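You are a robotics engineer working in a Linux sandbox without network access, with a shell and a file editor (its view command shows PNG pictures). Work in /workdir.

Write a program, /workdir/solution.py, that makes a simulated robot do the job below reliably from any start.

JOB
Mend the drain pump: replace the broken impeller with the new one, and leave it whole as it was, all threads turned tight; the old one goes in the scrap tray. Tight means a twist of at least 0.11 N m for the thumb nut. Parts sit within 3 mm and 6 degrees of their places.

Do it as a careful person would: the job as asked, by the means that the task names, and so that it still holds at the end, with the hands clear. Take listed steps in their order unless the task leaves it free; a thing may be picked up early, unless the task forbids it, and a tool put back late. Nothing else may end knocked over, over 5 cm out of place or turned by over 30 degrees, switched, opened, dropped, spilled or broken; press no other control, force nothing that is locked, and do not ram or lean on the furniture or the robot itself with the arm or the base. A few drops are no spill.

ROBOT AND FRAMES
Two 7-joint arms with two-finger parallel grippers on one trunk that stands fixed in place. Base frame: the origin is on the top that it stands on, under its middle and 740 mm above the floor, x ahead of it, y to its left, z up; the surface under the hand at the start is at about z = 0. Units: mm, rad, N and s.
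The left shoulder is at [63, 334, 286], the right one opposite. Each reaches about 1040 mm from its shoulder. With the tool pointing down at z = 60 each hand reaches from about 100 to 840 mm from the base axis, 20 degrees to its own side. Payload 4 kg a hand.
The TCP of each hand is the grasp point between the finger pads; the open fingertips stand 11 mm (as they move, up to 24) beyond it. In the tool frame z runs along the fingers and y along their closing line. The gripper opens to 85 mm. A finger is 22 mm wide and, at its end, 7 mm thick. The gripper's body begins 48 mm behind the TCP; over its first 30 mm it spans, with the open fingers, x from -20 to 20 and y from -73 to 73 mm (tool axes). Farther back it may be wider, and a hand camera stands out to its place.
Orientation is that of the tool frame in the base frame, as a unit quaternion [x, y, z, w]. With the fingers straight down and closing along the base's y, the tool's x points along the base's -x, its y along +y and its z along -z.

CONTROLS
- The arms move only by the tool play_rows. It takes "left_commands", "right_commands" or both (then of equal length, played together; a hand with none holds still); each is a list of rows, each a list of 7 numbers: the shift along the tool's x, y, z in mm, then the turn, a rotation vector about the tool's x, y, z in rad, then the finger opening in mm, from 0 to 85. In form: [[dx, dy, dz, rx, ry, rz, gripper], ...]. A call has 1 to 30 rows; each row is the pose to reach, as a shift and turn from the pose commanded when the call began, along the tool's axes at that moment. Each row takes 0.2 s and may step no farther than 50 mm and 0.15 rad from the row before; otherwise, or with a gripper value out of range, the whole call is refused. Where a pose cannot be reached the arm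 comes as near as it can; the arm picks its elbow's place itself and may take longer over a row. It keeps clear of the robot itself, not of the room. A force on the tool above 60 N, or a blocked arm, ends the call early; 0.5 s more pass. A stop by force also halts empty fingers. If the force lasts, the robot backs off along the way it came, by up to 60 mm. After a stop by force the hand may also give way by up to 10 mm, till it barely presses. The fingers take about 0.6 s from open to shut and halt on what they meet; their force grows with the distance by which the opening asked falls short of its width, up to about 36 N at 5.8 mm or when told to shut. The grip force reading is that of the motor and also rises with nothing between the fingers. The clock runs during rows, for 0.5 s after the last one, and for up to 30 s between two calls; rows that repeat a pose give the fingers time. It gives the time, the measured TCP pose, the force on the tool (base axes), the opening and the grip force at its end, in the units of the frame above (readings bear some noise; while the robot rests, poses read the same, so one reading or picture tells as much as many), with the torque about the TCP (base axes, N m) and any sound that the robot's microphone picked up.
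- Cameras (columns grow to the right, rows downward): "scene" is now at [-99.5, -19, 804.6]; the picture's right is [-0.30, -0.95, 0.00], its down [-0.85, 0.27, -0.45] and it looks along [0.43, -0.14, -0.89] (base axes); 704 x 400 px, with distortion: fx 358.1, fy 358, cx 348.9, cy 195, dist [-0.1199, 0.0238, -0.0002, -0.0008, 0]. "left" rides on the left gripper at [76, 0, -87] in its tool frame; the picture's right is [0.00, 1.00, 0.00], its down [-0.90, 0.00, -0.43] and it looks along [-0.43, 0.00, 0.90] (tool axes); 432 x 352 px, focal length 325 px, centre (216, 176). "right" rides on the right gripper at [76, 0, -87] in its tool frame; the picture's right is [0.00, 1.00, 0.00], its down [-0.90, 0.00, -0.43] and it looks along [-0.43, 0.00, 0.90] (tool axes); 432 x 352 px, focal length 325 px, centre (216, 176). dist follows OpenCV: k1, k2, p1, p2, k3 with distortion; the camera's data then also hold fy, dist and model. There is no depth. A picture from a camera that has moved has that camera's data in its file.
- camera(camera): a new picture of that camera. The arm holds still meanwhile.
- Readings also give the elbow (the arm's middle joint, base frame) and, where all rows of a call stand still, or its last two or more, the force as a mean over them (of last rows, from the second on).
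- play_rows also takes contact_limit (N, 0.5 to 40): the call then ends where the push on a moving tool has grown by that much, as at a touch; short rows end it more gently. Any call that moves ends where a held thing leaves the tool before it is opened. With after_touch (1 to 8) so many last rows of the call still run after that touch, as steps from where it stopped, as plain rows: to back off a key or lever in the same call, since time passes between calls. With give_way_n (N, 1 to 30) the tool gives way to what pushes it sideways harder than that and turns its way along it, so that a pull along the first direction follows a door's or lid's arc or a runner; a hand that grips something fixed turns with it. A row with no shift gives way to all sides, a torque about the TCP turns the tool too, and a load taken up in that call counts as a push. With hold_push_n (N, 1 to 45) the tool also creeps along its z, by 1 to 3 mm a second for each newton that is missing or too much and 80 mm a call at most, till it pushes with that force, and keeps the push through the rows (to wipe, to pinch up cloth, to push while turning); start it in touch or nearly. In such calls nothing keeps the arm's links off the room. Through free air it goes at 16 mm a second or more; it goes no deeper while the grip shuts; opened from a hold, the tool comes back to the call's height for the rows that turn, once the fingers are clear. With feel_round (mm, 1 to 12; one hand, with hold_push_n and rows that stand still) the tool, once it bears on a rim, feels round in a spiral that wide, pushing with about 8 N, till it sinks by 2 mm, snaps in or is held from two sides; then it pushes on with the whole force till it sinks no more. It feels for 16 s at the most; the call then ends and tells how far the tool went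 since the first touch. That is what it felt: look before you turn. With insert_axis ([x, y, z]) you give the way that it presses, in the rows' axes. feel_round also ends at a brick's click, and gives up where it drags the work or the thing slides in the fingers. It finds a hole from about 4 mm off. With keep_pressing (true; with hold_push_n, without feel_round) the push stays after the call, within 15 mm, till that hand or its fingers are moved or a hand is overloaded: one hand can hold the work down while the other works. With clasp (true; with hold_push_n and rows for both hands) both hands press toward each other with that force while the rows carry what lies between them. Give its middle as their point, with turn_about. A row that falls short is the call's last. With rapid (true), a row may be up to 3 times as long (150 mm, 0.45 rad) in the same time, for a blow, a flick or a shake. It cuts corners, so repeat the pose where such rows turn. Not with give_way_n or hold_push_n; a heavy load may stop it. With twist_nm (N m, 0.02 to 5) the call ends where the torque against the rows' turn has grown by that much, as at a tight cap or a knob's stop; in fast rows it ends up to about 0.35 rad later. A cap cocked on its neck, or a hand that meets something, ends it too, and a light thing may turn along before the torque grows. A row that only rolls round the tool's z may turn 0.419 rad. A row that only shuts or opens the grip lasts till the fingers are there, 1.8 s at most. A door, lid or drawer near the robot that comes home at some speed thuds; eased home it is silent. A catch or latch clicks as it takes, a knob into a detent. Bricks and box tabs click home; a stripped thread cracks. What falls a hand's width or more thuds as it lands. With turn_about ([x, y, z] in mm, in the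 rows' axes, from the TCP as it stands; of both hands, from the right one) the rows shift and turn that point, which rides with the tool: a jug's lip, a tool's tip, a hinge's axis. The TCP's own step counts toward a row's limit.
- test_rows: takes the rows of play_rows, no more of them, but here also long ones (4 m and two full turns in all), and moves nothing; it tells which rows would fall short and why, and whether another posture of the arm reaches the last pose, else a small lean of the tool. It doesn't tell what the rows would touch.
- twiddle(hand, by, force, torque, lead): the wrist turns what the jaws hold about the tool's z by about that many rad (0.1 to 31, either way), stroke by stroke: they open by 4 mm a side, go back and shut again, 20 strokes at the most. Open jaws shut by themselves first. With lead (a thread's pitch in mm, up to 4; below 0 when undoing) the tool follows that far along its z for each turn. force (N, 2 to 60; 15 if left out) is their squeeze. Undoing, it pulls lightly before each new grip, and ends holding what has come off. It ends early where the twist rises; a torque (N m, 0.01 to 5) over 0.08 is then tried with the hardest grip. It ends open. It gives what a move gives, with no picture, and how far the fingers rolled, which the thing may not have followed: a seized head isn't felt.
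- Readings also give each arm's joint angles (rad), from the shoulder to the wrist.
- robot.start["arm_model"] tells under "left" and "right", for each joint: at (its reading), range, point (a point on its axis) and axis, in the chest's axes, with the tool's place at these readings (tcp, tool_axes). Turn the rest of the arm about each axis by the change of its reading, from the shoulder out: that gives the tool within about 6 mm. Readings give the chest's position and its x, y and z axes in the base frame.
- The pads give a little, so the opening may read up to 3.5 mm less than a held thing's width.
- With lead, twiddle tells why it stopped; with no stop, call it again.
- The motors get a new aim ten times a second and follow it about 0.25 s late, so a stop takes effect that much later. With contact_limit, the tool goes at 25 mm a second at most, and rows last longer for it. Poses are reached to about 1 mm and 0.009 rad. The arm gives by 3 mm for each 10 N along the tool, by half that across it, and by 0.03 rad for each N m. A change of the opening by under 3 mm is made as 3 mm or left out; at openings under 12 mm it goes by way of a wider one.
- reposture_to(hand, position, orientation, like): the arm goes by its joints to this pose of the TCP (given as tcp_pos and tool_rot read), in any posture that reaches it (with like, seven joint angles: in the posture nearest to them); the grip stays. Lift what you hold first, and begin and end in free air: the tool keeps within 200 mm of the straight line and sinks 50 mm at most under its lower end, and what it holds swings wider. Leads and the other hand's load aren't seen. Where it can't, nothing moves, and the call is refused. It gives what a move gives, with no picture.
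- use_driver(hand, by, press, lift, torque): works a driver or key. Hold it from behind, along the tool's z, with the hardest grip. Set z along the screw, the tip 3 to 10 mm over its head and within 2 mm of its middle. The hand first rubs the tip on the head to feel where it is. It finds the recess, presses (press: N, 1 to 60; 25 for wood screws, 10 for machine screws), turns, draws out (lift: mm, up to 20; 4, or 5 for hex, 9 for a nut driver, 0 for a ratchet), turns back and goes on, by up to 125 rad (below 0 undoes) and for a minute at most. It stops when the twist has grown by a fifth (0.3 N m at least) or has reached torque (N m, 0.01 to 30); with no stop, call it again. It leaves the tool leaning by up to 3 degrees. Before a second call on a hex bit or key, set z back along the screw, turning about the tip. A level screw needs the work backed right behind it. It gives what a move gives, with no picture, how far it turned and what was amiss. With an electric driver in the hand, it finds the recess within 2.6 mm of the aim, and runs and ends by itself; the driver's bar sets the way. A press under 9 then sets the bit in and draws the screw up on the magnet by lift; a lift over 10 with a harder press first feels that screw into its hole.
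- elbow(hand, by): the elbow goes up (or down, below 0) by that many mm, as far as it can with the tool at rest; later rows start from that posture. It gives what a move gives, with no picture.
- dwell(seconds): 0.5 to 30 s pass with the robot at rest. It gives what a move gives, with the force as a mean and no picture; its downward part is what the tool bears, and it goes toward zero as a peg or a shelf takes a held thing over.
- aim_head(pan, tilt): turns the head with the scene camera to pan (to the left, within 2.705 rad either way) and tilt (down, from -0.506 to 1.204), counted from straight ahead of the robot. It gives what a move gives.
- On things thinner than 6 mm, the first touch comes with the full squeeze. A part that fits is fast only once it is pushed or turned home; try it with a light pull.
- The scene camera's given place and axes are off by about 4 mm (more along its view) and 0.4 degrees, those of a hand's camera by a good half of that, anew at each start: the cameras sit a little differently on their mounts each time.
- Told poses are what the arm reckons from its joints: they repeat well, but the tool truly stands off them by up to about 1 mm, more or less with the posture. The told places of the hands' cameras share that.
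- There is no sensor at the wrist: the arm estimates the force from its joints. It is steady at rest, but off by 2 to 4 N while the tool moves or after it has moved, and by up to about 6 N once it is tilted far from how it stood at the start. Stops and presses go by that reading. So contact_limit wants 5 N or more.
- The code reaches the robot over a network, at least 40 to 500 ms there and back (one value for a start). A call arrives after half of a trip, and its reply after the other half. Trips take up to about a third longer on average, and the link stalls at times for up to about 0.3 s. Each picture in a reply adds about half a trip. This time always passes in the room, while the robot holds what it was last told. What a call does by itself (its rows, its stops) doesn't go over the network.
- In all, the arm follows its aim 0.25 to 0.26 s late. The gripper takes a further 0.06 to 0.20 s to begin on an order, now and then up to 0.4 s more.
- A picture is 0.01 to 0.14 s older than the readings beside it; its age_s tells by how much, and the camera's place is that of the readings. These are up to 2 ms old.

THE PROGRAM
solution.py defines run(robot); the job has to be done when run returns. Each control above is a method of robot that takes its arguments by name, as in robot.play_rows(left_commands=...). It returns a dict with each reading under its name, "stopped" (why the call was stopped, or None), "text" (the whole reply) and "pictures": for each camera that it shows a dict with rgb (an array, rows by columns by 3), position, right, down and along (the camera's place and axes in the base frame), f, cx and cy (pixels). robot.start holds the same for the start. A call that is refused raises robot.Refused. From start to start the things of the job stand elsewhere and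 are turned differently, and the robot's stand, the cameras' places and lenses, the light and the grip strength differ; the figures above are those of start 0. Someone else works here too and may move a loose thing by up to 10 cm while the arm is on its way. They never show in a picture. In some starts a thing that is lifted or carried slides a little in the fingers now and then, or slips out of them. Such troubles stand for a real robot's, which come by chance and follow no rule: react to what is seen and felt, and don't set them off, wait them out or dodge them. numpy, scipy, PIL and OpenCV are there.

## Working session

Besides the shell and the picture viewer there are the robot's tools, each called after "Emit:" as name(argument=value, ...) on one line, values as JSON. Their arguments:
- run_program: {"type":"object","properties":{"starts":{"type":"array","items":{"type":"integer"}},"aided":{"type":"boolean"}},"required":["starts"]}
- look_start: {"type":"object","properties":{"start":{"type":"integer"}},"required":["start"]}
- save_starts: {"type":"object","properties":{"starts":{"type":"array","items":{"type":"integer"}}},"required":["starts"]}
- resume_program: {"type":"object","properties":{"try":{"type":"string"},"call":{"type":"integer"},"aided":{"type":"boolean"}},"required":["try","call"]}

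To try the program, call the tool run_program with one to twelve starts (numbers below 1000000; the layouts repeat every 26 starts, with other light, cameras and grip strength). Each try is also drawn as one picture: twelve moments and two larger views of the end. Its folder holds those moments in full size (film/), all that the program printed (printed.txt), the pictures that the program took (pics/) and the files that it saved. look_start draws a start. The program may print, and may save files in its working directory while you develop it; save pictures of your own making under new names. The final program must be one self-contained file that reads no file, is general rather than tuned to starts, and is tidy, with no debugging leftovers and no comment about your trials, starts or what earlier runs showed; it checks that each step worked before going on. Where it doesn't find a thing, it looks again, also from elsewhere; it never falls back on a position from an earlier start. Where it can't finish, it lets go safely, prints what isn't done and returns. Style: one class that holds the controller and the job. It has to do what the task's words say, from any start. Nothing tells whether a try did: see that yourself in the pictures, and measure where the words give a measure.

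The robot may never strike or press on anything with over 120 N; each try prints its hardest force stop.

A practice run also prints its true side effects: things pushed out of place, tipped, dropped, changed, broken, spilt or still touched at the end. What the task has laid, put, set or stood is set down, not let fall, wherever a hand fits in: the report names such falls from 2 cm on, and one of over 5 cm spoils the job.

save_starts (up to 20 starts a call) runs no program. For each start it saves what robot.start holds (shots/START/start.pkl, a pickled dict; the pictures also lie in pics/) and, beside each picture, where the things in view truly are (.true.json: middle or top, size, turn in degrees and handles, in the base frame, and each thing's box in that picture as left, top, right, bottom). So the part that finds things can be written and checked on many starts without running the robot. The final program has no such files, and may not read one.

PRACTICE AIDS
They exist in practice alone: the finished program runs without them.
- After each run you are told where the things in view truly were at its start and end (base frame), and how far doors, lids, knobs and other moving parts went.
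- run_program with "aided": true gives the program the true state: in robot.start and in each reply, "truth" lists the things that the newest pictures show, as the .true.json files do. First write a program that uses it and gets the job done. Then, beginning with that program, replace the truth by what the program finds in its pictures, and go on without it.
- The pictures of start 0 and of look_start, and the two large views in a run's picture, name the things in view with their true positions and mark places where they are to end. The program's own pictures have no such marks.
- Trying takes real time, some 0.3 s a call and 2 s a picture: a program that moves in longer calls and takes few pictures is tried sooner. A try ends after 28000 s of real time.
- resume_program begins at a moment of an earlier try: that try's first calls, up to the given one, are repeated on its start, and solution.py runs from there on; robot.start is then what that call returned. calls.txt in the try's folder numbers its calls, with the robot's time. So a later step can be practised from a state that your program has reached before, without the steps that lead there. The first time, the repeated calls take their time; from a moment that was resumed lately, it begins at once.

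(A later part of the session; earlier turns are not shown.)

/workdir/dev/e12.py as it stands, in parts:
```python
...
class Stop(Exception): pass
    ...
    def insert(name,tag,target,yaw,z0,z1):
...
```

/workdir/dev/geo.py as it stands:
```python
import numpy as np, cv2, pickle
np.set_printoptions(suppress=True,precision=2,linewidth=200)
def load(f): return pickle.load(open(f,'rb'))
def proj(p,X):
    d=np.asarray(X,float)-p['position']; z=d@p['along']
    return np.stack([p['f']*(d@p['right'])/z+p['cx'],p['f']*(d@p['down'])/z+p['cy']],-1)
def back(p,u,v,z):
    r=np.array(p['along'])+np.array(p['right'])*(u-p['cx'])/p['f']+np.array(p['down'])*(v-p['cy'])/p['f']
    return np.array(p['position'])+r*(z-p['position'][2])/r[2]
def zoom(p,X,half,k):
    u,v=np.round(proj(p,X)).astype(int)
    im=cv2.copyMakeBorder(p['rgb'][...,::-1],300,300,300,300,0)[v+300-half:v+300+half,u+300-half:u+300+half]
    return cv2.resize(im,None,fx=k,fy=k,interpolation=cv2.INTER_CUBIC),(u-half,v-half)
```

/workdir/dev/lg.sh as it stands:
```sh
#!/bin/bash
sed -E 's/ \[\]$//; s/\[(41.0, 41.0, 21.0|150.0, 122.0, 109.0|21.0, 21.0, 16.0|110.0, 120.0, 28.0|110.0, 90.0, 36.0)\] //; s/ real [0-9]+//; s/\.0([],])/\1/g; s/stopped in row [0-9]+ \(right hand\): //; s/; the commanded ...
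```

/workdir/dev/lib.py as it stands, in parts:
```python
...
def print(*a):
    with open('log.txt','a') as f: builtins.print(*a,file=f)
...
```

```bash
cd /workdir; dev/lg.sh runs/017_start7/log.txt | tail -n +42 | grep -v "_touch\|^pull" | awk '!/T thumb nut \[(29|30)/'
```

```text
lag t 537.5 p [ 369.3 -278.9  185.6] d [-0.7  1.1 -4.4] yaw 179.9 F [0.7, -1.7, 0.7] M [0.19, 0, 0.11] w 66.0 0.0 q7 -0.195 
settled t 539.4 p [ 368.6 -280.6  185.3] d [-1.4 -0.6 -4.7] yaw 179.9 F [0.5, -1.1, 0.3] M [0.01, 0.07, 0.04] w 66.0 0.1 q7 -0.188 
lag t 542.4 p [ 422.1 -224.    86. ] d [-0.9  0.  -5. ] yaw 175.9 F [1.2, -0.8, 2] M [0.19, 0.13, 0.19] w 66.0 0.2 q7 -0.408 
settled t 543.6 p [ 421.8 -224.5   86.3] d [-1.2 -0.5 -4.7] yaw 175.9 F [1.3, -0.9, 1.7] M [0.22, 0.13, 0.17] w 66.0 0.0 q7 -0.405 
at pump chamber t 546.5 p [ 422.2 -224.5   44.6] d [0. 0. 0.] yaw 175.9 F [0.5, -1.7, 2.7] M [0.2, 0.02, 0.15] w 66.4 1.0 q7 -0.408 the force on the tool changed by as much as was asked
at pump chamber t 555.0 p [ 432.4 -214.8   40.5] d [-0.6 -0.8 -0.5] yaw 175.1 F [0.7, -0.7, 0.8] M [0.06, -0.01, 0.11] w 66.0 0.0 q7 -0.443 
   T pump chamber [167, -3, 125] -89.0 0 [111, 139]
ch_over t 563.9 p [165.5  -2.9 151.8] d [-0.5  1.1 -1.2] yaw -179.1 F [0.7, -0.9, 0.2] M [0.2, 0.17, 0.01] w 54.0 31.1 q7 -1.368 
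   T pump chamber [166, -4, 125] -89.0 0 [111, 139]
ch_over2 t 565.2 p [164.7  -3.6 151.6] d [ 0.2  0.3 -1.4] yaw -179.1 F [0.4, -0.2, 0.2] M [0.14, 0.02, 0.01] w 54.0 30.6 q7 -1.37 
ch touch t 570.2 p [164.4  -3.2 102.6] d [0. 0. 0.] yaw -179.1 F [1.4, -2.5, 2.7] M [0.39, 0.06, 0.22] w 54.0 31.0 q7 -1.421 the force on the tool changed by as much as was asked
   T pump chamber [166, -4, 76] -89.0 0 [62, 90]
ch feel t 586.4 p [160.2 -11.6  98.6] d [0. 0. 0.] yaw -179.9 F [3.8, -3.4, 10.4] M [0.39, -0.08, 0.02] w 54.0 30.5 q7 -1.445  ['the right tool went since the first touch: [-4.3, -8.3, -3.9]']
   T pump chamber [162, -12, 76] -90.0 0 [62, 90]
ch_feel t 586.4 p [160.2 -11.6  98.6] d [0. 0. 0.] yaw -179.9 F [3.8, -3.4, 10.4] M [0.39, -0.08, 0.02] w 54.0 30.5 q7 -1.445  ['the right tool went since the first touch: [-4.3, -8.3, -3.9]']
ch touch t 587.7 p [160.2 -11.6  98.6] d [0.  0.  1.6] yaw -179.9 F [3.6, -3.7, 13.5] M [0.27, -0.09, 0] w 54.0 30.4 q7 -1.443 
   T pump chamber [162, -12, 76] -90.0 0 [62, 90]
   T pump motor [163, -12, 55] -90.0 0 [0, 109]
   T pump chamber [162, -12, 76] -90.0 0 [62, 90]
lag t 594.6 p [ 289.7 -149.6  186.1] d [-0.3  0.4 -3.9] yaw -179.4 F [-0.5, -0.1, -0.3] M [-0.05, -0.06, 0.17] w 44.0 0.1 q7 -0.674 
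settled t 595.8 p [ 289.4 -149.1  186.2] d [-0.6  0.9 -3.8] yaw -179.4 F [0.3, -0.5, -0.2] M [0, -0.02, 0.3] w 44.0 0.1 q7 -0.674 
lag t 598.5 p [ 288.1 -151.4   87.1] d [-1.6 -0.4 -3.9] yaw -179.5 F [-0.4, 0.7, 0.9] M [0.03, 0.01, 0.08] w 44.0 0.1 q7 -0.717 
settled t 599.6 p [ 288.1 -151.2   87.1] d [-1.6 -0.2 -3.9] yaw -179.5 F [-0.3, 0.8, 0.9] M [0.02, 0.03, 0.07] w 44.0 0.0 q7 -0.717 
at inlet cover t 602.5 p [ 288.1 -151.2   36.9] d [-1.6 -0.2 -4.1] yaw -179.5 F [0.8, -1.5, -0.6] M [0.22, 0.09, 0.15] w 44.0 0.0 q7 -0.737 
lag t 608.8 p [160.5 -12.7 164.6] d [-2.5 -0.7 -5.4] yaw -179.4 F [-0.7, -1.5, 1.4] M [0.06, -0.25, 0.17] w 30.0 31.2 q7 -1.342 
settled t 610.1 p [161.1 -12.7 165.7] d [-1.9 -0.7 -4.3] yaw -179.4 F [-1.1, -0.9, 1.1] M [0.1, -0.23, 0.16] w 30.0 30.8 q7 -1.337 
   T inlet cover [178, -13, 132] -90.0 0 [114, 150]
cv_over t 611.8 p [161.  -12.3 151.6] d [-2.  -0.3 -3.4] yaw -179.5 F [1.4, -0.6, 0.2] M [-0.05, 0.14, 0.33] w 30.0 30.7 q7 -1.349 
lag t 613.3 p [158.1 -12.3 150.8] d [-2.2 -1.  -4.2] yaw -179.5 F [1.3, -0.2, 0.3] M [-0.08, 0.25, 0.12] w 30.0 30.7 q7 -1.358 
settled t 614.5 p [158.2 -12.2 151.1] d [-2.1 -0.9 -3.9] yaw -179.5 F [1.5, -0.3, 0.3] M [-0.06, 0.27, 0.09] w 30.0 30.9 q7 -1.358 
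   T inlet cover [175, -13, 132] -90.0 0 [113, 150]
cv_over2 t 614.5 p [158.2 -12.2 151.1] d [-2.1 -0.9 -3.9] yaw -179.5 F [1.5, -0.3, 0.3] M [-0.06, 0.27, 0.09] w 30.0 30.9 q7 -1.358 
cv touch t 617.5 p [159.5 -11.6 132.7] d [0. 0. 0.] yaw -179.5 F [1.4, 0.6, -0.5] M [0.07, 0.09, -0.05] w 30.0 30.6 q7 -1.375 the force on the tool changed by as much as was asked
   T inlet cover [176, -12, 114] -90.0 0 [95, 132]
cv feel t 635.9 p [158.6 -12.1 125.9] d [0. 0. 0.] yaw 179.0 F [-3.5, 0.3, 10.1] M [0.08, -0.14, 0.25] w 30.0 30.9 q7 -1.4  ['the right tool went since the first touch: [-1.1, -0.8, -1.6]']
   T inlet cover [176, -13, 108] -92.0 0 [90, 126]
cv_feel t 635.9 p [158.6 -12.1 125.9] d [0. 0. 0.] yaw 179.0 F [-3.5, 0.3, 10.1] M [0.08, -0.14, 0.25] w 30.0 30.9 q7 -1.4  ['the right tool went since the first touch: [-1.1, -0.8, -1.6]']
cv touch t 637.3 p [158.7 -12.1 125.9] d [ 0.1  0.  -1.1] yaw 179.0 F [-0.7, 0.8, 7.9] M [-0.06, -0.1, 0.23] w 30.0 30.8 q7 -1.4 
   T inlet cover [176, -13, 108] -92.0 0 [90, 126]
   T pump motor [161, -13, 55] -91.0 0 [0, 109]
   T inlet cover [176, -13, 108] -91.0 0 [90, 126]
lag t 644.0 p [161.8 -14.2 185.9] d [ 0.8 -1.2 -4.1] yaw -106.6 F [1.5, -0.1, 0.6] M [-0.2, 0.08, 0.22] w 60.0 0.0 q7 -0.14 
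settled t 645.1 p [161.8 -14.4 186. ] d [ 0.8 -1.4 -4. ] yaw -106.8 F [1.6, 0, 0.4] M [-0.21, 0.11, 0.22] w 60.0 0.1 q7 -0.141 
   T pump motor [161, -13, 55] -91.0 0 [0, 109]
lag t 647.1 p [301.  -40.9 185.6] d [ 1.  -1.9 -4.4] yaw -126.8 F [1.4, 0.6, -0.3] M [-0.19, 0.21, 0.09] w 36.0 0.1 q7 -0.082 
settled t 648.4 p [300.6 -40.7 185.9] d [ 0.6 -1.7 -4.1] yaw -126.8 F [1.7, 0.4, -0.5] M [-0.16, 0.23, 0.08] w 36.0 0.1 q7 -0.086 
lag t 651.2 p [300.2 -40.5  75.1] d [ 0.2 -1.5 -3.9] yaw -126.8 F [2.3, -0.4, 0.1] M [-0.01, 0.26, 0.08] w 36.0 0.1 q7 -0.19 
settled t 652.4 p [300.2 -40.5  75.1] d [ 0.2 -1.5 -3.9] yaw -126.8 F [2.3, -0.5, 0.1] M [0.01, 0.26, 0.09] w 36.0 0.1 q7 -0.19 
at thumb nut t 655.2 p [300.  -40.4  24.4] d [ 0.  -1.4 -4.6] yaw -126.8 F [1.4, -1.8, 1.3] M [0.05, 0.15, 0.32] w 36.0 0.1 q7 -0.236 
lag t 660.3 p [211.6 -15.4 166.5] d [ 0.61 -1.53 -3.5 ] yaw -107.0 F [1, 0.5, -0.2] M [-0.04, 0.31, 0.07] w 21.2 31.6 q7 -0.04 
settled t 661.4 p [211.7 -15.4 166.4] d [ 0.71 -1.53 -3.6 ] yaw -107.0 F [0.7, 0.4, -0.1] M [-0.05, 0.22, 0.05] w 21.2 30.8 q7 -0.042 
   T thumb nut [212, -14, 122] -106.0 0 [114, 130]
nut0_over t 662.4 p [211.4 -14.9 138.6] d [ 0.41 -1.03 -4.4 ] yaw -107.0 F [1.7, -1, 0.6] M [0.06, 0.09, 0.15] w 21.2 31.2 q7 -0.082 
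lag t 663.9 p [211.  -16.1 138.8] d [ 0.61 -1.33 -4.2 ] yaw -107.1 F [1.4, -1, 0.6] M [0.2, 0.13, 0.23] w 21.2 31.1 q7 -0.08 
settled t 665.0 p [211.  -16.1 138.6] d [ 0.61 -1.33 -4.4 ] yaw -107.1 F [1.4, -1.1, 0.5] M [0.22, 0.14, 0.22] w 21.2 30.7 q7 -0.08 
   T thumb nut [212, -15, 122] -106.0 0 [114, 130]
nut0_over2 t 665.0 p [211.  -16.1 138.6] d [ 0.61 -1.33 -4.4 ] yaw -107.1 F [1.4, -1.1, 0.5] M [0.22, 0.14, 0.22] w 21.2 30.7 q7 -0.08 
nut0 touch t 667.5 p [210.6 -15.1 127. ] d [0. 0. 0.] yaw -107.1 F [1.6, -0.1, 1.4] M [0.19, 0.1, 0.21] w 21.2 31.1 q7 -0.099 the force on the tool changed by as much as was asked
   T thumb nut [211, -14, 110] -106.0 0 [102, 118]
twiddle on t 715.8 p [211.  -15.6 125. ] d [0. 0. 0.] yaw 104.7 F [1.1, -1.7, -1] M [0.14, 0.15, 0.07] w 32.0 0.1 q7 -2.215  ['fingers rolled: 12.008', 'strokes: 5']
   T thumb nut [212, -16, 108] -72.0 0 [100, 116]
   T pump motor [162, -14, 55] -93.0 0 [0, 109]
twiddle on t 773.7 p [212.3 -15.6 123.6] d [0. 0. 0.] yaw 136.9 F [-0.3, -0.9, -0.6] M [0.31, 0, 0.06] w 31.6 0.0 q7 -1.662  ['fingers rolled: 12.008', 'strokes: 5']
   T thumb nut [212, -16, 106] -34.0 0 [98, 114]
   T pump motor [162, -14, 55] -93.0 0 [0, 109]
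twiddle on t 831.8 p [212.3 -15.4 122.2] d [0. 0. 0.] yaw 168.6 F [1.3, -1.3, -0.2] M [0.14, 0.07, 0.16] w 31.6 0.0 q7 -1.159  ['fingers rolled: 12.008', 'strokes: 6']
   T thumb nut [212, -16, 104] 3.0 0 [96, 112]
   T pump motor [162, -13, 55] -93.0 0 [0, 109]
twiddle on t 889.5 p [212.4 -15.  120.1] d [0. 0. 0.] yaw -159.0 F [-1.1, -0.7, 0.7] M [0.04, -0.35, 0.08] w 31.6 0.2 q7 -0.698  ['fingers rolled: 12.008', 'strokes: 6']
   T thumb nut [212, -15, 102] 35.0 0 [94, 110]
   T pump motor [162, -13, 55] -93.0 0 [0, 109]
twiddle on t 938.2 p [213.8 -14.7 118.7] d [0. 0. 0.] yaw 98.2 F [1.7, 0.2, 0.6] M [0.09, -0.17, -0.11] w 31.2 0.1 q7 -2.164 the twist at the wrist rose to the torque asked for ['fingers rolled: 8.744', 'strokes: 5']
   T thumb nut [213, -15, 101] -122.0 0 [93, 109]
   T pump motor [163, -12, 55] -93.0 0 [0, 109]
   T thumb nut [213, -15, 101] -122.0 0 [93, 109]
   T pump motor [163, -12, 55] -93.0 0 [0, 109]
   T pump motor [163, -12, 55] -93.0 0 [0, 109]
at thumb nut t 954.0 p [299.9  20.9  28.9] d [-1.1 -0.1 -0.1] yaw -126.7 F [0, -0.7, 0.4] M [0.22, 0.05, 0.1] w 36.4 0.0 q7 0.106 
   T thumb nut [213, -15, 101] -122.0 0 [93, 109]
   T thumb nut [145, 34, 121] -97.0 0 [113, 130]
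nut1_over t 960.1 p [143.9  33.5 142.6] d [-0.48 -0.54 -0.4 ] yaw -107.0 F [2.8, -0.6, 0.9] M [-0.02, 0.39, 0.13] w 20.8 30.6 q7 -0.052 
   T thumb nut [213, -15, 101] -122.0 0 [93, 109]
   T thumb nut [143, 34, 122] -97.0 0 [113, 130]
nut1_over2 t 961.5 p [142.5  33.5 143.2] d [-0.78 -0.04  0.2 ] yaw -107.0 F [2.8, -1.3, 0.7] M [0.18, 0.42, 0.11] w 20.8 30.8 q7 -0.058 
nut1 touch t 963.6 p [142.7  33.7 137. ] d [0. 0. 0.] yaw -107.0 F [1.9, -0.9, 1.5] M [0.04, 0.24, 0.05] w 20.8 31.1 q7 -0.058 the force on the tool changed by as much as was asked
   T thumb nut [213, -15, 101] -122.0 0 [93, 109]
   T thumb nut [143, 34, 115] -97.0 0 [107, 123]
nut1 feel t 981.4 p [142.4  42.5 133. ] d [0. 0. 0.] yaw -106.8 F [-8.8, 0.3, 6.8] M [0.13, 0.06, -0.01] w 20.8 30.9 q7 -0.054  ['the right tool went since the first touch: [-0.3, 8.8, -3.8]']
   T thumb nut [221, 12, 101] -106.0 0 [93, 109]
   T thumb nut [143, 43, 112] -93.0 5 [103, 122]
nut1_feel t 981.4 p [142.4  42.5 133. ] d [0. 0. 0.] yaw -106.8 F [-8.8, 0.3, 6.8] M [0.13, 0.06, -0.01] w 20.8 30.9 q7 -0.054  ['the right tool went since the first touch: [-0.3, 8.8, -3.8]']
nut1 touch t 983.1 p [142.4  42.3 133. ] d [0. 0. 0.] yaw -106.7 F [-0.3, -0.7, 0.8] M [0.09, -0.24, 0] w 20.8 30.9 q7 -0.054 the force on the tool changed by as much as was asked
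   T thumb nut [221, 12, 101] -106.0 0 [93, 109]
   T thumb nut [143, 42, 112] -93.0 6 [103, 122]
on 0 t 994.2 p [141.6  42.7 132.2] d [-0.8   0.4  -0.05] yaw 117.9 F [0.5, -1.1, -1.5] M [0.09, 0.02, 0.06] w 18.8 0.1 q7 -1.585 
on 1 t 1005.2 p [142.4  42.8 131.8] d [0.  0.5 0.3] yaw 117.8 F [1.9, -1, 1.4] M [0.16, 0.12, 0.08] w 18.8 0.1 q7 -1.581 
on 2 t 1016.0 p [142.3  42.4 130.7] d [-0.1   0.1  -0.05] yaw 118.3 F [0, -0.1, -0.2] M [-0.01, 0.01, 0.09] w 18.8 0.1 q7 -1.597 
on 3 t 1027.4 p [142.2  42.8 130.6] d [-0.2  0.5  0.6] yaw 118.2 F [-0.6, -1.2, 0.1] M [0.11, -0.28, 0.07] w 18.8 0.0 q7 -1.578 
on 4 t 1038.2 p [141.7  42.7 129.3] d [-0.7   0.4   0.05] yaw 118.2 F [-1.1, 0.6, 0.1] M [-0.15, -0.35, 0.09] w 18.8 0.0 q7 -1.581 
on 5 t 1049.6 p [141.7  42.1 128.5] d [-0.7 -0.2  0. ] yaw 118.2 F [0.5, -1.1, 1.2] M [0.13, 0.14, 0.1] w 18.8 0.0 q7 -1.59 
on 6 t 1060.3 p [142.3  41.8 128.3] d [-0.1  -0.5   0.55] yaw 118.0 F [-1.3, -0.1, -0.9] M [-0.03, -0.15, 0.11] w 18.8 0.0 q7 -1.63 
   T thumb nut [221, 12, 101] -101.0 0 [93, 109]
   T thumb nut [-62, 103, 11] -8.0 90 [-1, 23]
   T pump motor [172, 2, 55] -78.0 0 [0, 109]
on 7 t 1074.3 p [141.7  41.7 127.6] d [0. 0. 0.] yaw 146.4 F [-0.7, -2.4, 0.2] M [0.18, -0.02, 0.13] w 18.8 0.7 q7 -1.309 the torque grew by the amount asked; the commanded pose is now the measured one
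   T thumb nut [221, 12, 101] -95.0 0 [93, 109]
   T pump motor [172, 2, 55] -78.0 0 [0, 109]
   T thumb nut [221, 12, 101] -95.0 0 [93, 109]
   T thumb nut [-62, 103, 11] -8.0 90 [-1, 23]
   T pump motor [172, 2, 55] -78.0 0 [0, 109]
```

```bash
cd /workdir; python3 - <<'E'
import sys; sys.path.insert(0,'dev')
from geo import *
for k in ['cv_touch','cv_on','nut0_touch','tw0_2','tw0_3','tw0_4','done0','stud1']:
    p=load(f'runs/017_start7/{k}.pkl')
    print(k,[(o['name'][:7],o['centre'],o['tilt'],o['foot_top_z']) for o in p['truth'] if o['name'] in('inlet cover','pump chamber') or (o['name']=='thumb nut' and o['centre'][2]>50)])
n=['bare0','bare2','new_over','cv_over2','nut0_over2','nut0_touch','tw0_4','done0','nut1_touch']
ims=[cv2.imread(f'runs/017_start7/{k}.png') for k in n]
cv2.imwrite('dev/m0.png',np.vstack([np.hstack(ims[i:i+3]) for i in range(0,len(ims),3)]))
E
```

```text
cv_touch [('pump ch', [162.0, -12.0, 76.0], 0, [62.0, 90.0]), ('inlet c', [176.0, -12.0, 114.0], 0, [95.0, 132.0])]
cv_on [('pump ch', [160.0, -12.0, 76.0], 0, [62.0, 90.0]), ('inlet c', [176.0, -13.0, 108.0], 0, [90.0, 126.0])]
nut0_touch [('pump ch', [162.0, -13.0, 76.0], 0, [62.0, 90.0]), ('inlet c', [176.0, -13.0, 108.0], 0, [90.0, 126.0]), ('thumb n', [211.0, -14.0, 110.0], 0, [102.0, 118.0])]
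tw0_2 [('pump ch', [162.0, -14.0, 76.0], 0, [62.0, 90.0]), ('inlet c', [176.0, -14.0, 108.0], 0, [90.0, 126.0]), ('thumb n', [212.0, -16.0, 104.0], 0, [96.0, 112.0])]
tw0_3 [('pump ch', [162.0, -13.0, 76.0], 0, [62.0, 90.0]), ('inlet c', [179.0, -13.0, 109.0], 6, [86.0, 133.0]), ('thumb n', [212.0, -15.0, 102.0], 0, [94.0, 110.0])]
tw0_4 [('pump ch', [162.0, -12.0, 76.0], 0, [62.0, 90.0]), ('inlet c', [180.0, -13.0, 110.0], 10, [83.0, 137.0]), ('thumb n', [213.0, -15.0, 101.0], 0, [93.0, 109.0])]
done0 [('pump ch', [162.0, -12.0, 76.0], 0, [62.0, 90.0]), ('inlet c', [180.0, -13.0, 110.0], 11, [83.0, 137.0]), ('thumb n', [213.0, -15.0, 101.0], 0, [93.0, 109.0])]
stud1 [('pump ch', [162.0, -12.0, 76.0], 0, [62.0, 90.0]), ('inlet c', [180.0, -13.0, 110.0], 11, [83.0, 137.0]), ('thumb n', [213.0, -15.0, 101.0], 0, [93.0, 109.0])]
```

View /workdir/dev/m0.png

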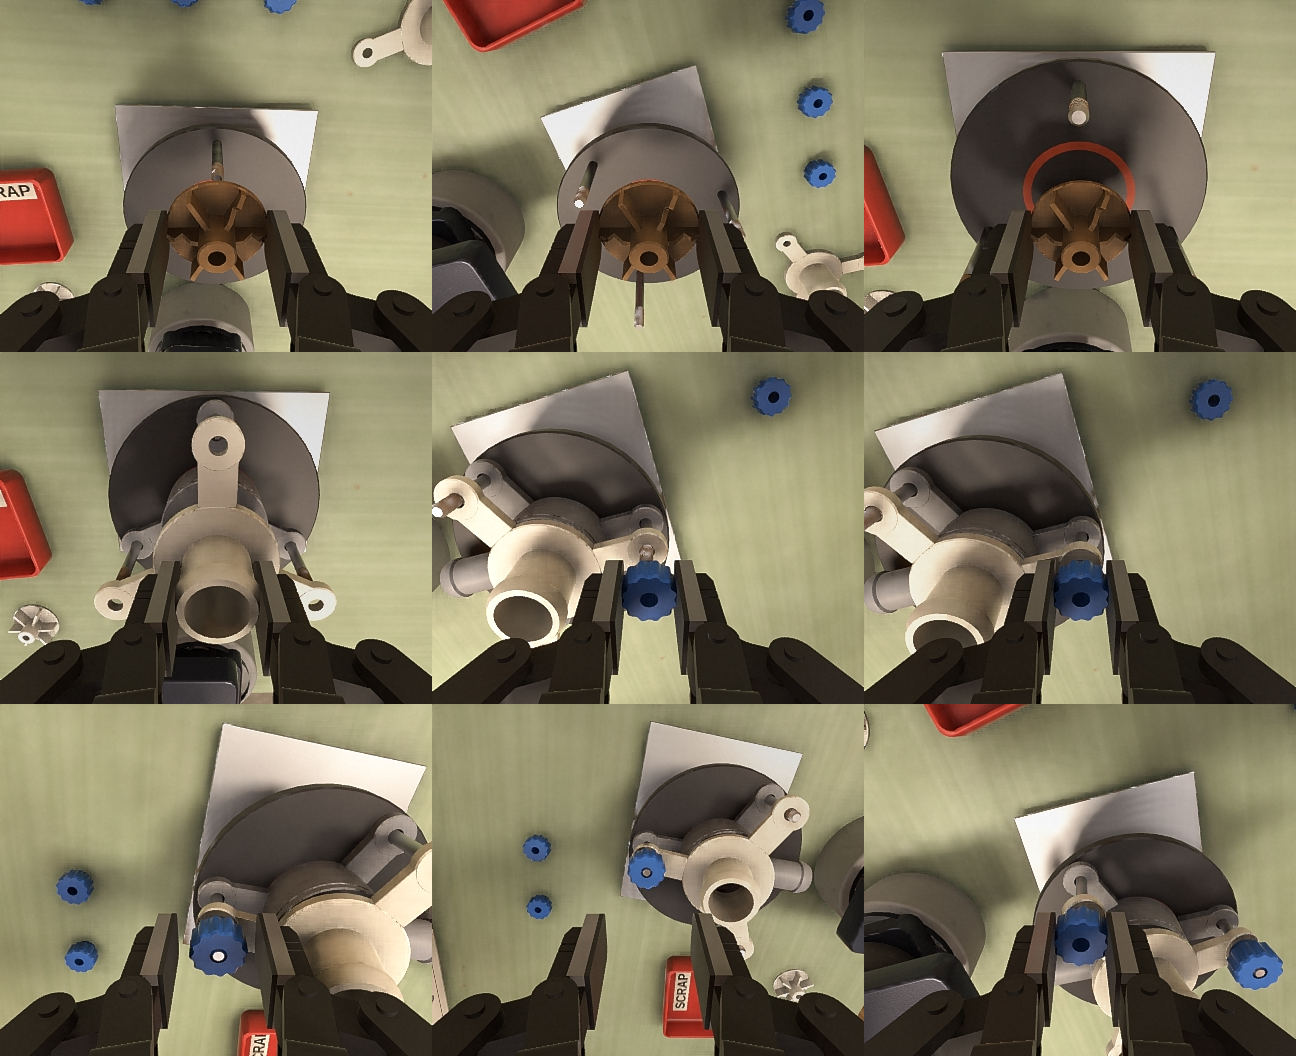

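```bash
cd /workdir; python3 - <<'E'
import sys; sys.path.insert(0,'dev')
from geo import *
L=[('010_start7/cover_laid',[290,-150,10],95,2.3),('010_start7/ch_laid',[370,-280,10],100,2.2),('010_start7/laid0',[300,-39,10],36,6),
('010_start7/cover_held2',[300,-150,25],130,1.68),('010_start7/ch_held2',[385,-280,25],150,1.46),('012_start7/new_pre',[22,151,10],60,3.6)]
ims=[]
for f,X,h,k in L:
    p=load(f'runs/{f}.pkl'); im=zoom(p,X,h,k)[0]; im=np.clip(255*(im/255.)**0.75,0,255).astype(np.uint8); ims.append(cv2.resize(im,(436,436)))
cv2.imwrite('dev/m0.png',np.vstack([np.hstack(ims[:3]),np.hstack(ims[3:])]))
E
```

```text
(no output)
```

View /workdir/dev/m0.png

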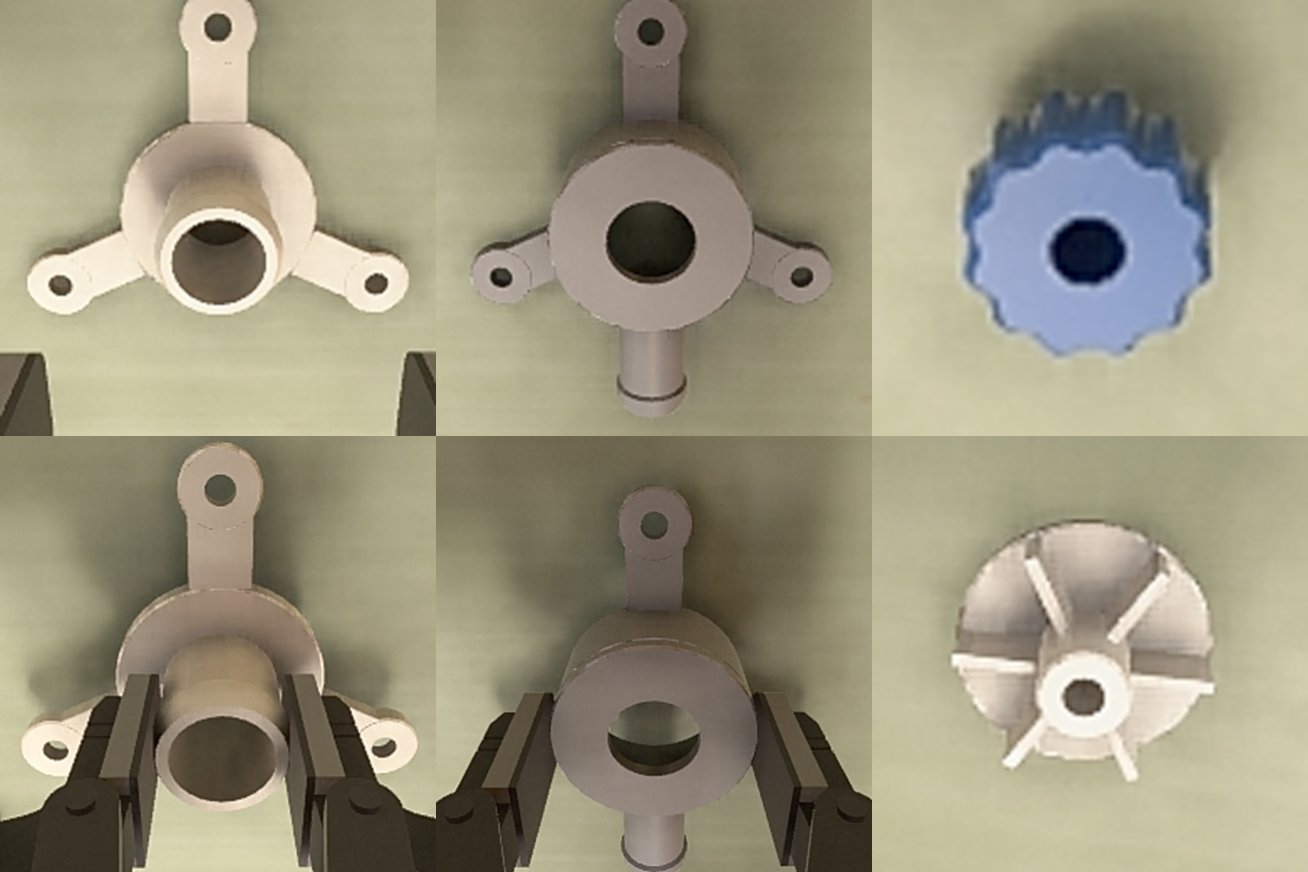

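```bash
cd /workdir; ls; ls dev; ls runs; cat dev/lib.py; cat dev/geo.py
```

```text
dev
pics
runs
shots
solution.py
start0
a.png
b.png
e1.py
e10.py
e11.py
e12.py
e2.py
e3.py
e4.py
e5.py
e6.py
e7.py
e8.py
e9.py
geo.py
kin.py
lg.sh
lib.py
m0.png
m1.png
m2.png
003_start0
004_start0
005_start0
005_start26
006_start26
007_start0
007_start1
007_start10
007_start11
007_start12
007_start13
007_start17
007_start2
007_start20
007_start3
007_start7
007_start8
008_start0
008_start8
009_start111
009_start137
009_start33
009_start59
009_start7
009_start85
010_start33
010_start59
010_start7
010_start85
011_start7
012_start7
013_start7
014_start7
015_start7
016_start7
017_start7
import numpy as np, cv2, pickle, time
from scipy.spatial.transform import Rotation as Rot
np.set_printoptions(suppress=True,precision=2,linewidth=200)
def down(yaw):
    c,s=np.cos(yaw),np.sin(yaw)
    return np.array([[-c,-s,0],[-s,c,0],[0,0,-1.]])
D=lambda d: down(np.radians(d))
def tr(rep,*names):
    for o in rep.get('truth') or []:
        if o['name'] in names: print('   T',o['name'],o.get('centre'),o.get('size'),o['yaw'],o.get('tilt'),o.get('foot_top_z'))
class B:
    def __init__(s, robot):
        s.r=robot; s.last=robot.start; s.t0=time.time()
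        s.cmd={h:s.meas(h) for h in('left','right')}
        s.grip={h:min(85,s.last[h+'_gripper_width']) if s.last[h+'_gripper_force']<10 else 0 for h in('left','right')}
    def meas(s,h):
        return np.array(s.last[h+'_tcp_pos'],float), Rot.from_quat(s.last[h+'_tool_rot']).as_matrix()
    def take(s,rep):
        s.last=rep
        return rep
    def show(s,h,tag=''):
        r=s.last
        p,R=s.meas(h)
        print(tag,'t',r['time'],'real %.0f'%(time.time()-s.t0),'p',p,'d',p-s.cmd[h][0],'yaw %.1f'%np.degrees(np.arctan2(-R[1,0],-R[0,0])),'F',r[h+'_force'],'M',r[h+'_moment'],'w',r[h+'_gripper_width'],r[h+'_gripper_force'],'q7',r[h+'_joint angles'][6],r['stopped'] or '', [l for l in r['text'].split('\n') if not l.startswith(('left_','right_','time','chest','head','stopped')) and 'joints allow' not in l])
    def play(s,h,poses,**kw):
        while poses:
            part,poses=poses[:30],poses[30:]
            a,A=s.cmd[h]
            rows=[]; prev=np.zeros(3)
            for q,Q,g in part:
                rv=Rot.from_matrix(A.T@Q).as_rotvec()
                n=np.linalg.norm(rv)
                if n>1e-6:
                    rv=min((rv*(1+k*2*np.pi/n) for k in(-2,-1,0,1,2)),key=lambda v:np.linalg.norm(v-prev))
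                prev=rv
                rows.append(list(map(float,[*(A.T@(q-a)),*rv,g])))
            s.take(s.r.play_rows(**{h+'_commands':rows},**kw))
            s.grip[h]=part[-1][2]
            s.cmd[h]=part[-1][:2]
            if s.last['stopped'] or 'hold_push_n' in kw or 'give_way_n' in kw:
                s.cmd[h]=s.meas(h); break
        return s.last
    def move(s,h,p=None,R=None,g=None,step=40,astep=0.14,hold=0,**kw):
        p0,R0=s.cmd[h]
        p=p0 if p is None else np.array(p,float); R=R0 if R is None else R
        g=s.grip[h] if g is None else g
        rv=Rot.from_matrix(R0.T@R).as_rotvec()
        n=int(max(1,np.ceil(np.linalg.norm(p-p0)/step),np.ceil(np.linalg.norm(rv)/astep)))
        return s.play(h,[(p0+(p-p0)*k/n,R0@Rot.from_rotvec(rv*k/n).as_matrix(),g) for k in range(1,n+1)]+[(p,R,g)]*hold,**kw)
    def z(s,h,z,**kw):
        return s.move(h,[*s.cmd[h][0][:2],z],**kw)
    def roll(s,h,by,dz=0,g=None,astep=0.41,**kw):
        p0,R0=s.cmd[h]; g=s.grip[h] if g is None else g
        n=int(np.ceil(abs(by)/astep))
        return s.play(h,[(p0+[0,0,dz*k/n],R0@Rot.from_rotvec([0,0,by*k/n]).as_matrix(),g) for k in range(1,n+1)],**kw)
    def pic(s,cam,name):
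        rep=s.r.camera(camera=cam)
        p=rep['pictures'][cam]
        pickle.dump(dict(p,truth=rep.get('truth'),read={k:v for k,v in rep.items() if k not in('pictures','truth')}),open(f'{name}.pkl','wb'))
        cv2.imwrite(f'{name}.png',p['rgb'][...,::-1])
        return rep
    def look(s,h,target,R,dist):
        along=R@np.array([-0.43,0,0.903]); cam=np.array(target)-along*dist
        s.move(h,cam-R@np.array([76,0,-87.]),R)
def get(rep,name,near=None):
    c=[o for o in rep['truth'] if o['name']==name and 'centre' in o]
    if near is not None: c.sort(key=lambda o:np.linalg.norm(np.array(o['centre'][:2])-near))
    return c[0]
def fk(m,q,chest):
    R=np.eye(3); t=np.zeros(3); pts=[]; axs=[]
    for i in range(7):
        p=np.array(m['point'][i]); a=np.array(m['axis'][i]); a=a/np.linalg.norm(a)
        pts.append(R@p+t+chest); axs.append(R@a)
        Q=Rot.from_rotvec(a*(q[i]-m['at'][i])).as_matrix()
        t=R@(p-Q@p)+t; R=R@Q
    return np.array(pts),np.array(axs),R@np.array(m['tcp'])+t+chest,R@np.array(m['tool_axes']).T
def joints(b,h,q,n=1):
    m=b.r.start['arm_model'][h]; q0=np.array(b.last[h+'_joint angles'])
    for k in range(1,n+1):
        qq=q0+(np.array(q)-q0)*k/n
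        _,_,p,R=fk(m,qq,np.array([0,0,285.7]))
        b.take(b.r.reposture_to(hand=h,position=list(map(float,p)),orientation=list(map(float,Rot.from_matrix(R).as_quat())),like=list(map(float,qq))))
        b.cmd[h]=b.meas(h)
def test(b,h,poses):
    a,A=b.cmd[h]; rows=[]; prev=np.zeros(3)
    for q,Q,g in poses:
        rv=Rot.from_matrix(A.T@Q).as_rotvec(); n=np.linalg.norm(rv)
        if n>1e-6: rv=min((rv*(1+k*2*np.pi/n) for k in(-2,-1,0,1,2)),key=lambda v:np.linalg.norm(v-prev))
        prev=rv
        rows.append(list(map(float,[*(A.T@(q-a)),*rv,g])))
    return b.r.test_rows(**{h+'_commands':rows})['text']
def park(b,c):
    W,H=('left','right') if c[1]<-1 else ('right','left')
    sg=1 if H=='left' else -1
    d=np.arctan2(c[1]-330*sg,c[0]-60)
    q=np.array(b.last[H+'_joint angles'])
    joints(b,H,[q[0],-0.2,0,1.0,0,1.2,q[6]],2)
    joints(b,H,[-sg*d,-0.55,0,0.8,0,1.2,q[6]],2)
    return W,H
import builtins
def print(*a):
    with open('log.txt','a') as f: builtins.print(*a,file=f)
def lean(yaw,az,th):
    "tool down at yaw, its wrist leant by th toward az (degrees)"
    az,th=np.radians([az,th])
    return Rot.from_rotvec(th*np.array([-np.sin(az),np.cos(az),0])).as_matrix()@D(yaw)
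def ik(h,p,R):
    sg=1 if h=='left' else -1
    w=np.array(p)-309.5*R[:,2]-[60,330*sg,285.7]; az=np.arctan2(w[1],w[0]); r=np.hypot(*w[:2]); d=np.linalg.norm(w)
    L1,L2=420.8,314.3
    q4=np.pi-np.arccos((L1**2+L2**2-d*d)/(2*L1*L2)); q2=np.arctan2(r,w[2])-np.arccos((L1**2+d*d-L2**2)/(2*L1*d))
    M=Rot.from_euler('ZY',[az,q2+q4]).as_matrix().T@R@np.diag([-1,-1,1.])
    a,b_,c=Rot.from_matrix(M).as_euler('ZYZ')
    return np.array([-sg*az,q2,0,q4,sg*a,b_,sg*c])
def rowsfor(b,h,poses):
    a,A=b.cmd[h]; rows=[]; prev=np.zeros(3)
    for q,Q,g in poses:
        rv=Rot.from_matrix(A.T@Q).as_rotvec(); n=np.linalg.norm(rv)
        if n>1e-6: rv=min((rv*(1+k*2*np.pi/n) for k in(-2,-1,0,1,2)),key=lambda v:np.linalg.norm(v-prev))
        prev=rv
        rows.append(list(map(float,[*(A.T@(np.array(q)-a)),*rv,g])))
    return rows
def repost(b,h,p,R,n=2):
    joints(b,h,ik(h,p,R),n); b.move(h,p,R)
def fk2(h,q):
    sg=1 if h=='left' else -1
    R=Rot.from_euler('ZY',[-sg*q[0],q[1]]).as_matrix(); p=np.array([60,330*sg,285.7])+420.8*R[:,2]
    R=R@Rot.from_euler('ZY',[sg*q[2],q[3]]).as_matrix(); p=p+314.3*R[:,2]
    R=R@Rot.from_euler('ZYZ',[sg*q[4],q[5],sg*q[6]]).as_matrix()@np.diag([-1,-1,1.])
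    return p+309.5*R[:,2],R
def joints(b,h,q,n=1):
    q0=np.array(b.last[h+'_joint angles'])
    for k in range(1,n+1):
        qq=q0+(np.array(q)-q0)*k/n
        p,R=fk2(h,qq)
        b.take(b.r.reposture_to(hand=h,position=list(map(float,p)),orientation=list(map(float,Rot.from_matrix(R).as_quat())),like=list(map(float,qq))))
        b.cmd[h]=b.meas(h)
import numpy as np, cv2, pickle
np.set_printoptions(suppress=True,precision=2,linewidth=200)
def load(f): return pickle.load(open(f,'rb'))
def proj(p,X):
    d=np.asarray(X,float)-p['position']; z=d@p['along']
    return np.stack([p['f']*(d@p['right'])/z+p['cx'],p['f']*(d@p['down'])/z+p['cy']],-1)
def back(p,u,v,z):
    r=np.array(p['along'])+np.array(p['right'])*(u-p['cx'])/p['f']+np.array(p['down'])*(v-p['cy'])/p['f']
    return np.array(p['position'])+r*(z-p['position'][2])/r[2]
def zoom(p,X,half,k):
    u,v=np.round(proj(p,X)).astype(int)
    im=cv2.copyMakeBorder(p['rgb'][...,::-1],300,300,300,300,0)[v+300-half:v+300+half,u+300-half:u+300+half]
    return cv2.resize(im,None,fx=k,fy=k,interpolation=cv2.INTER_CUBIC),(u-half,v-half)
```

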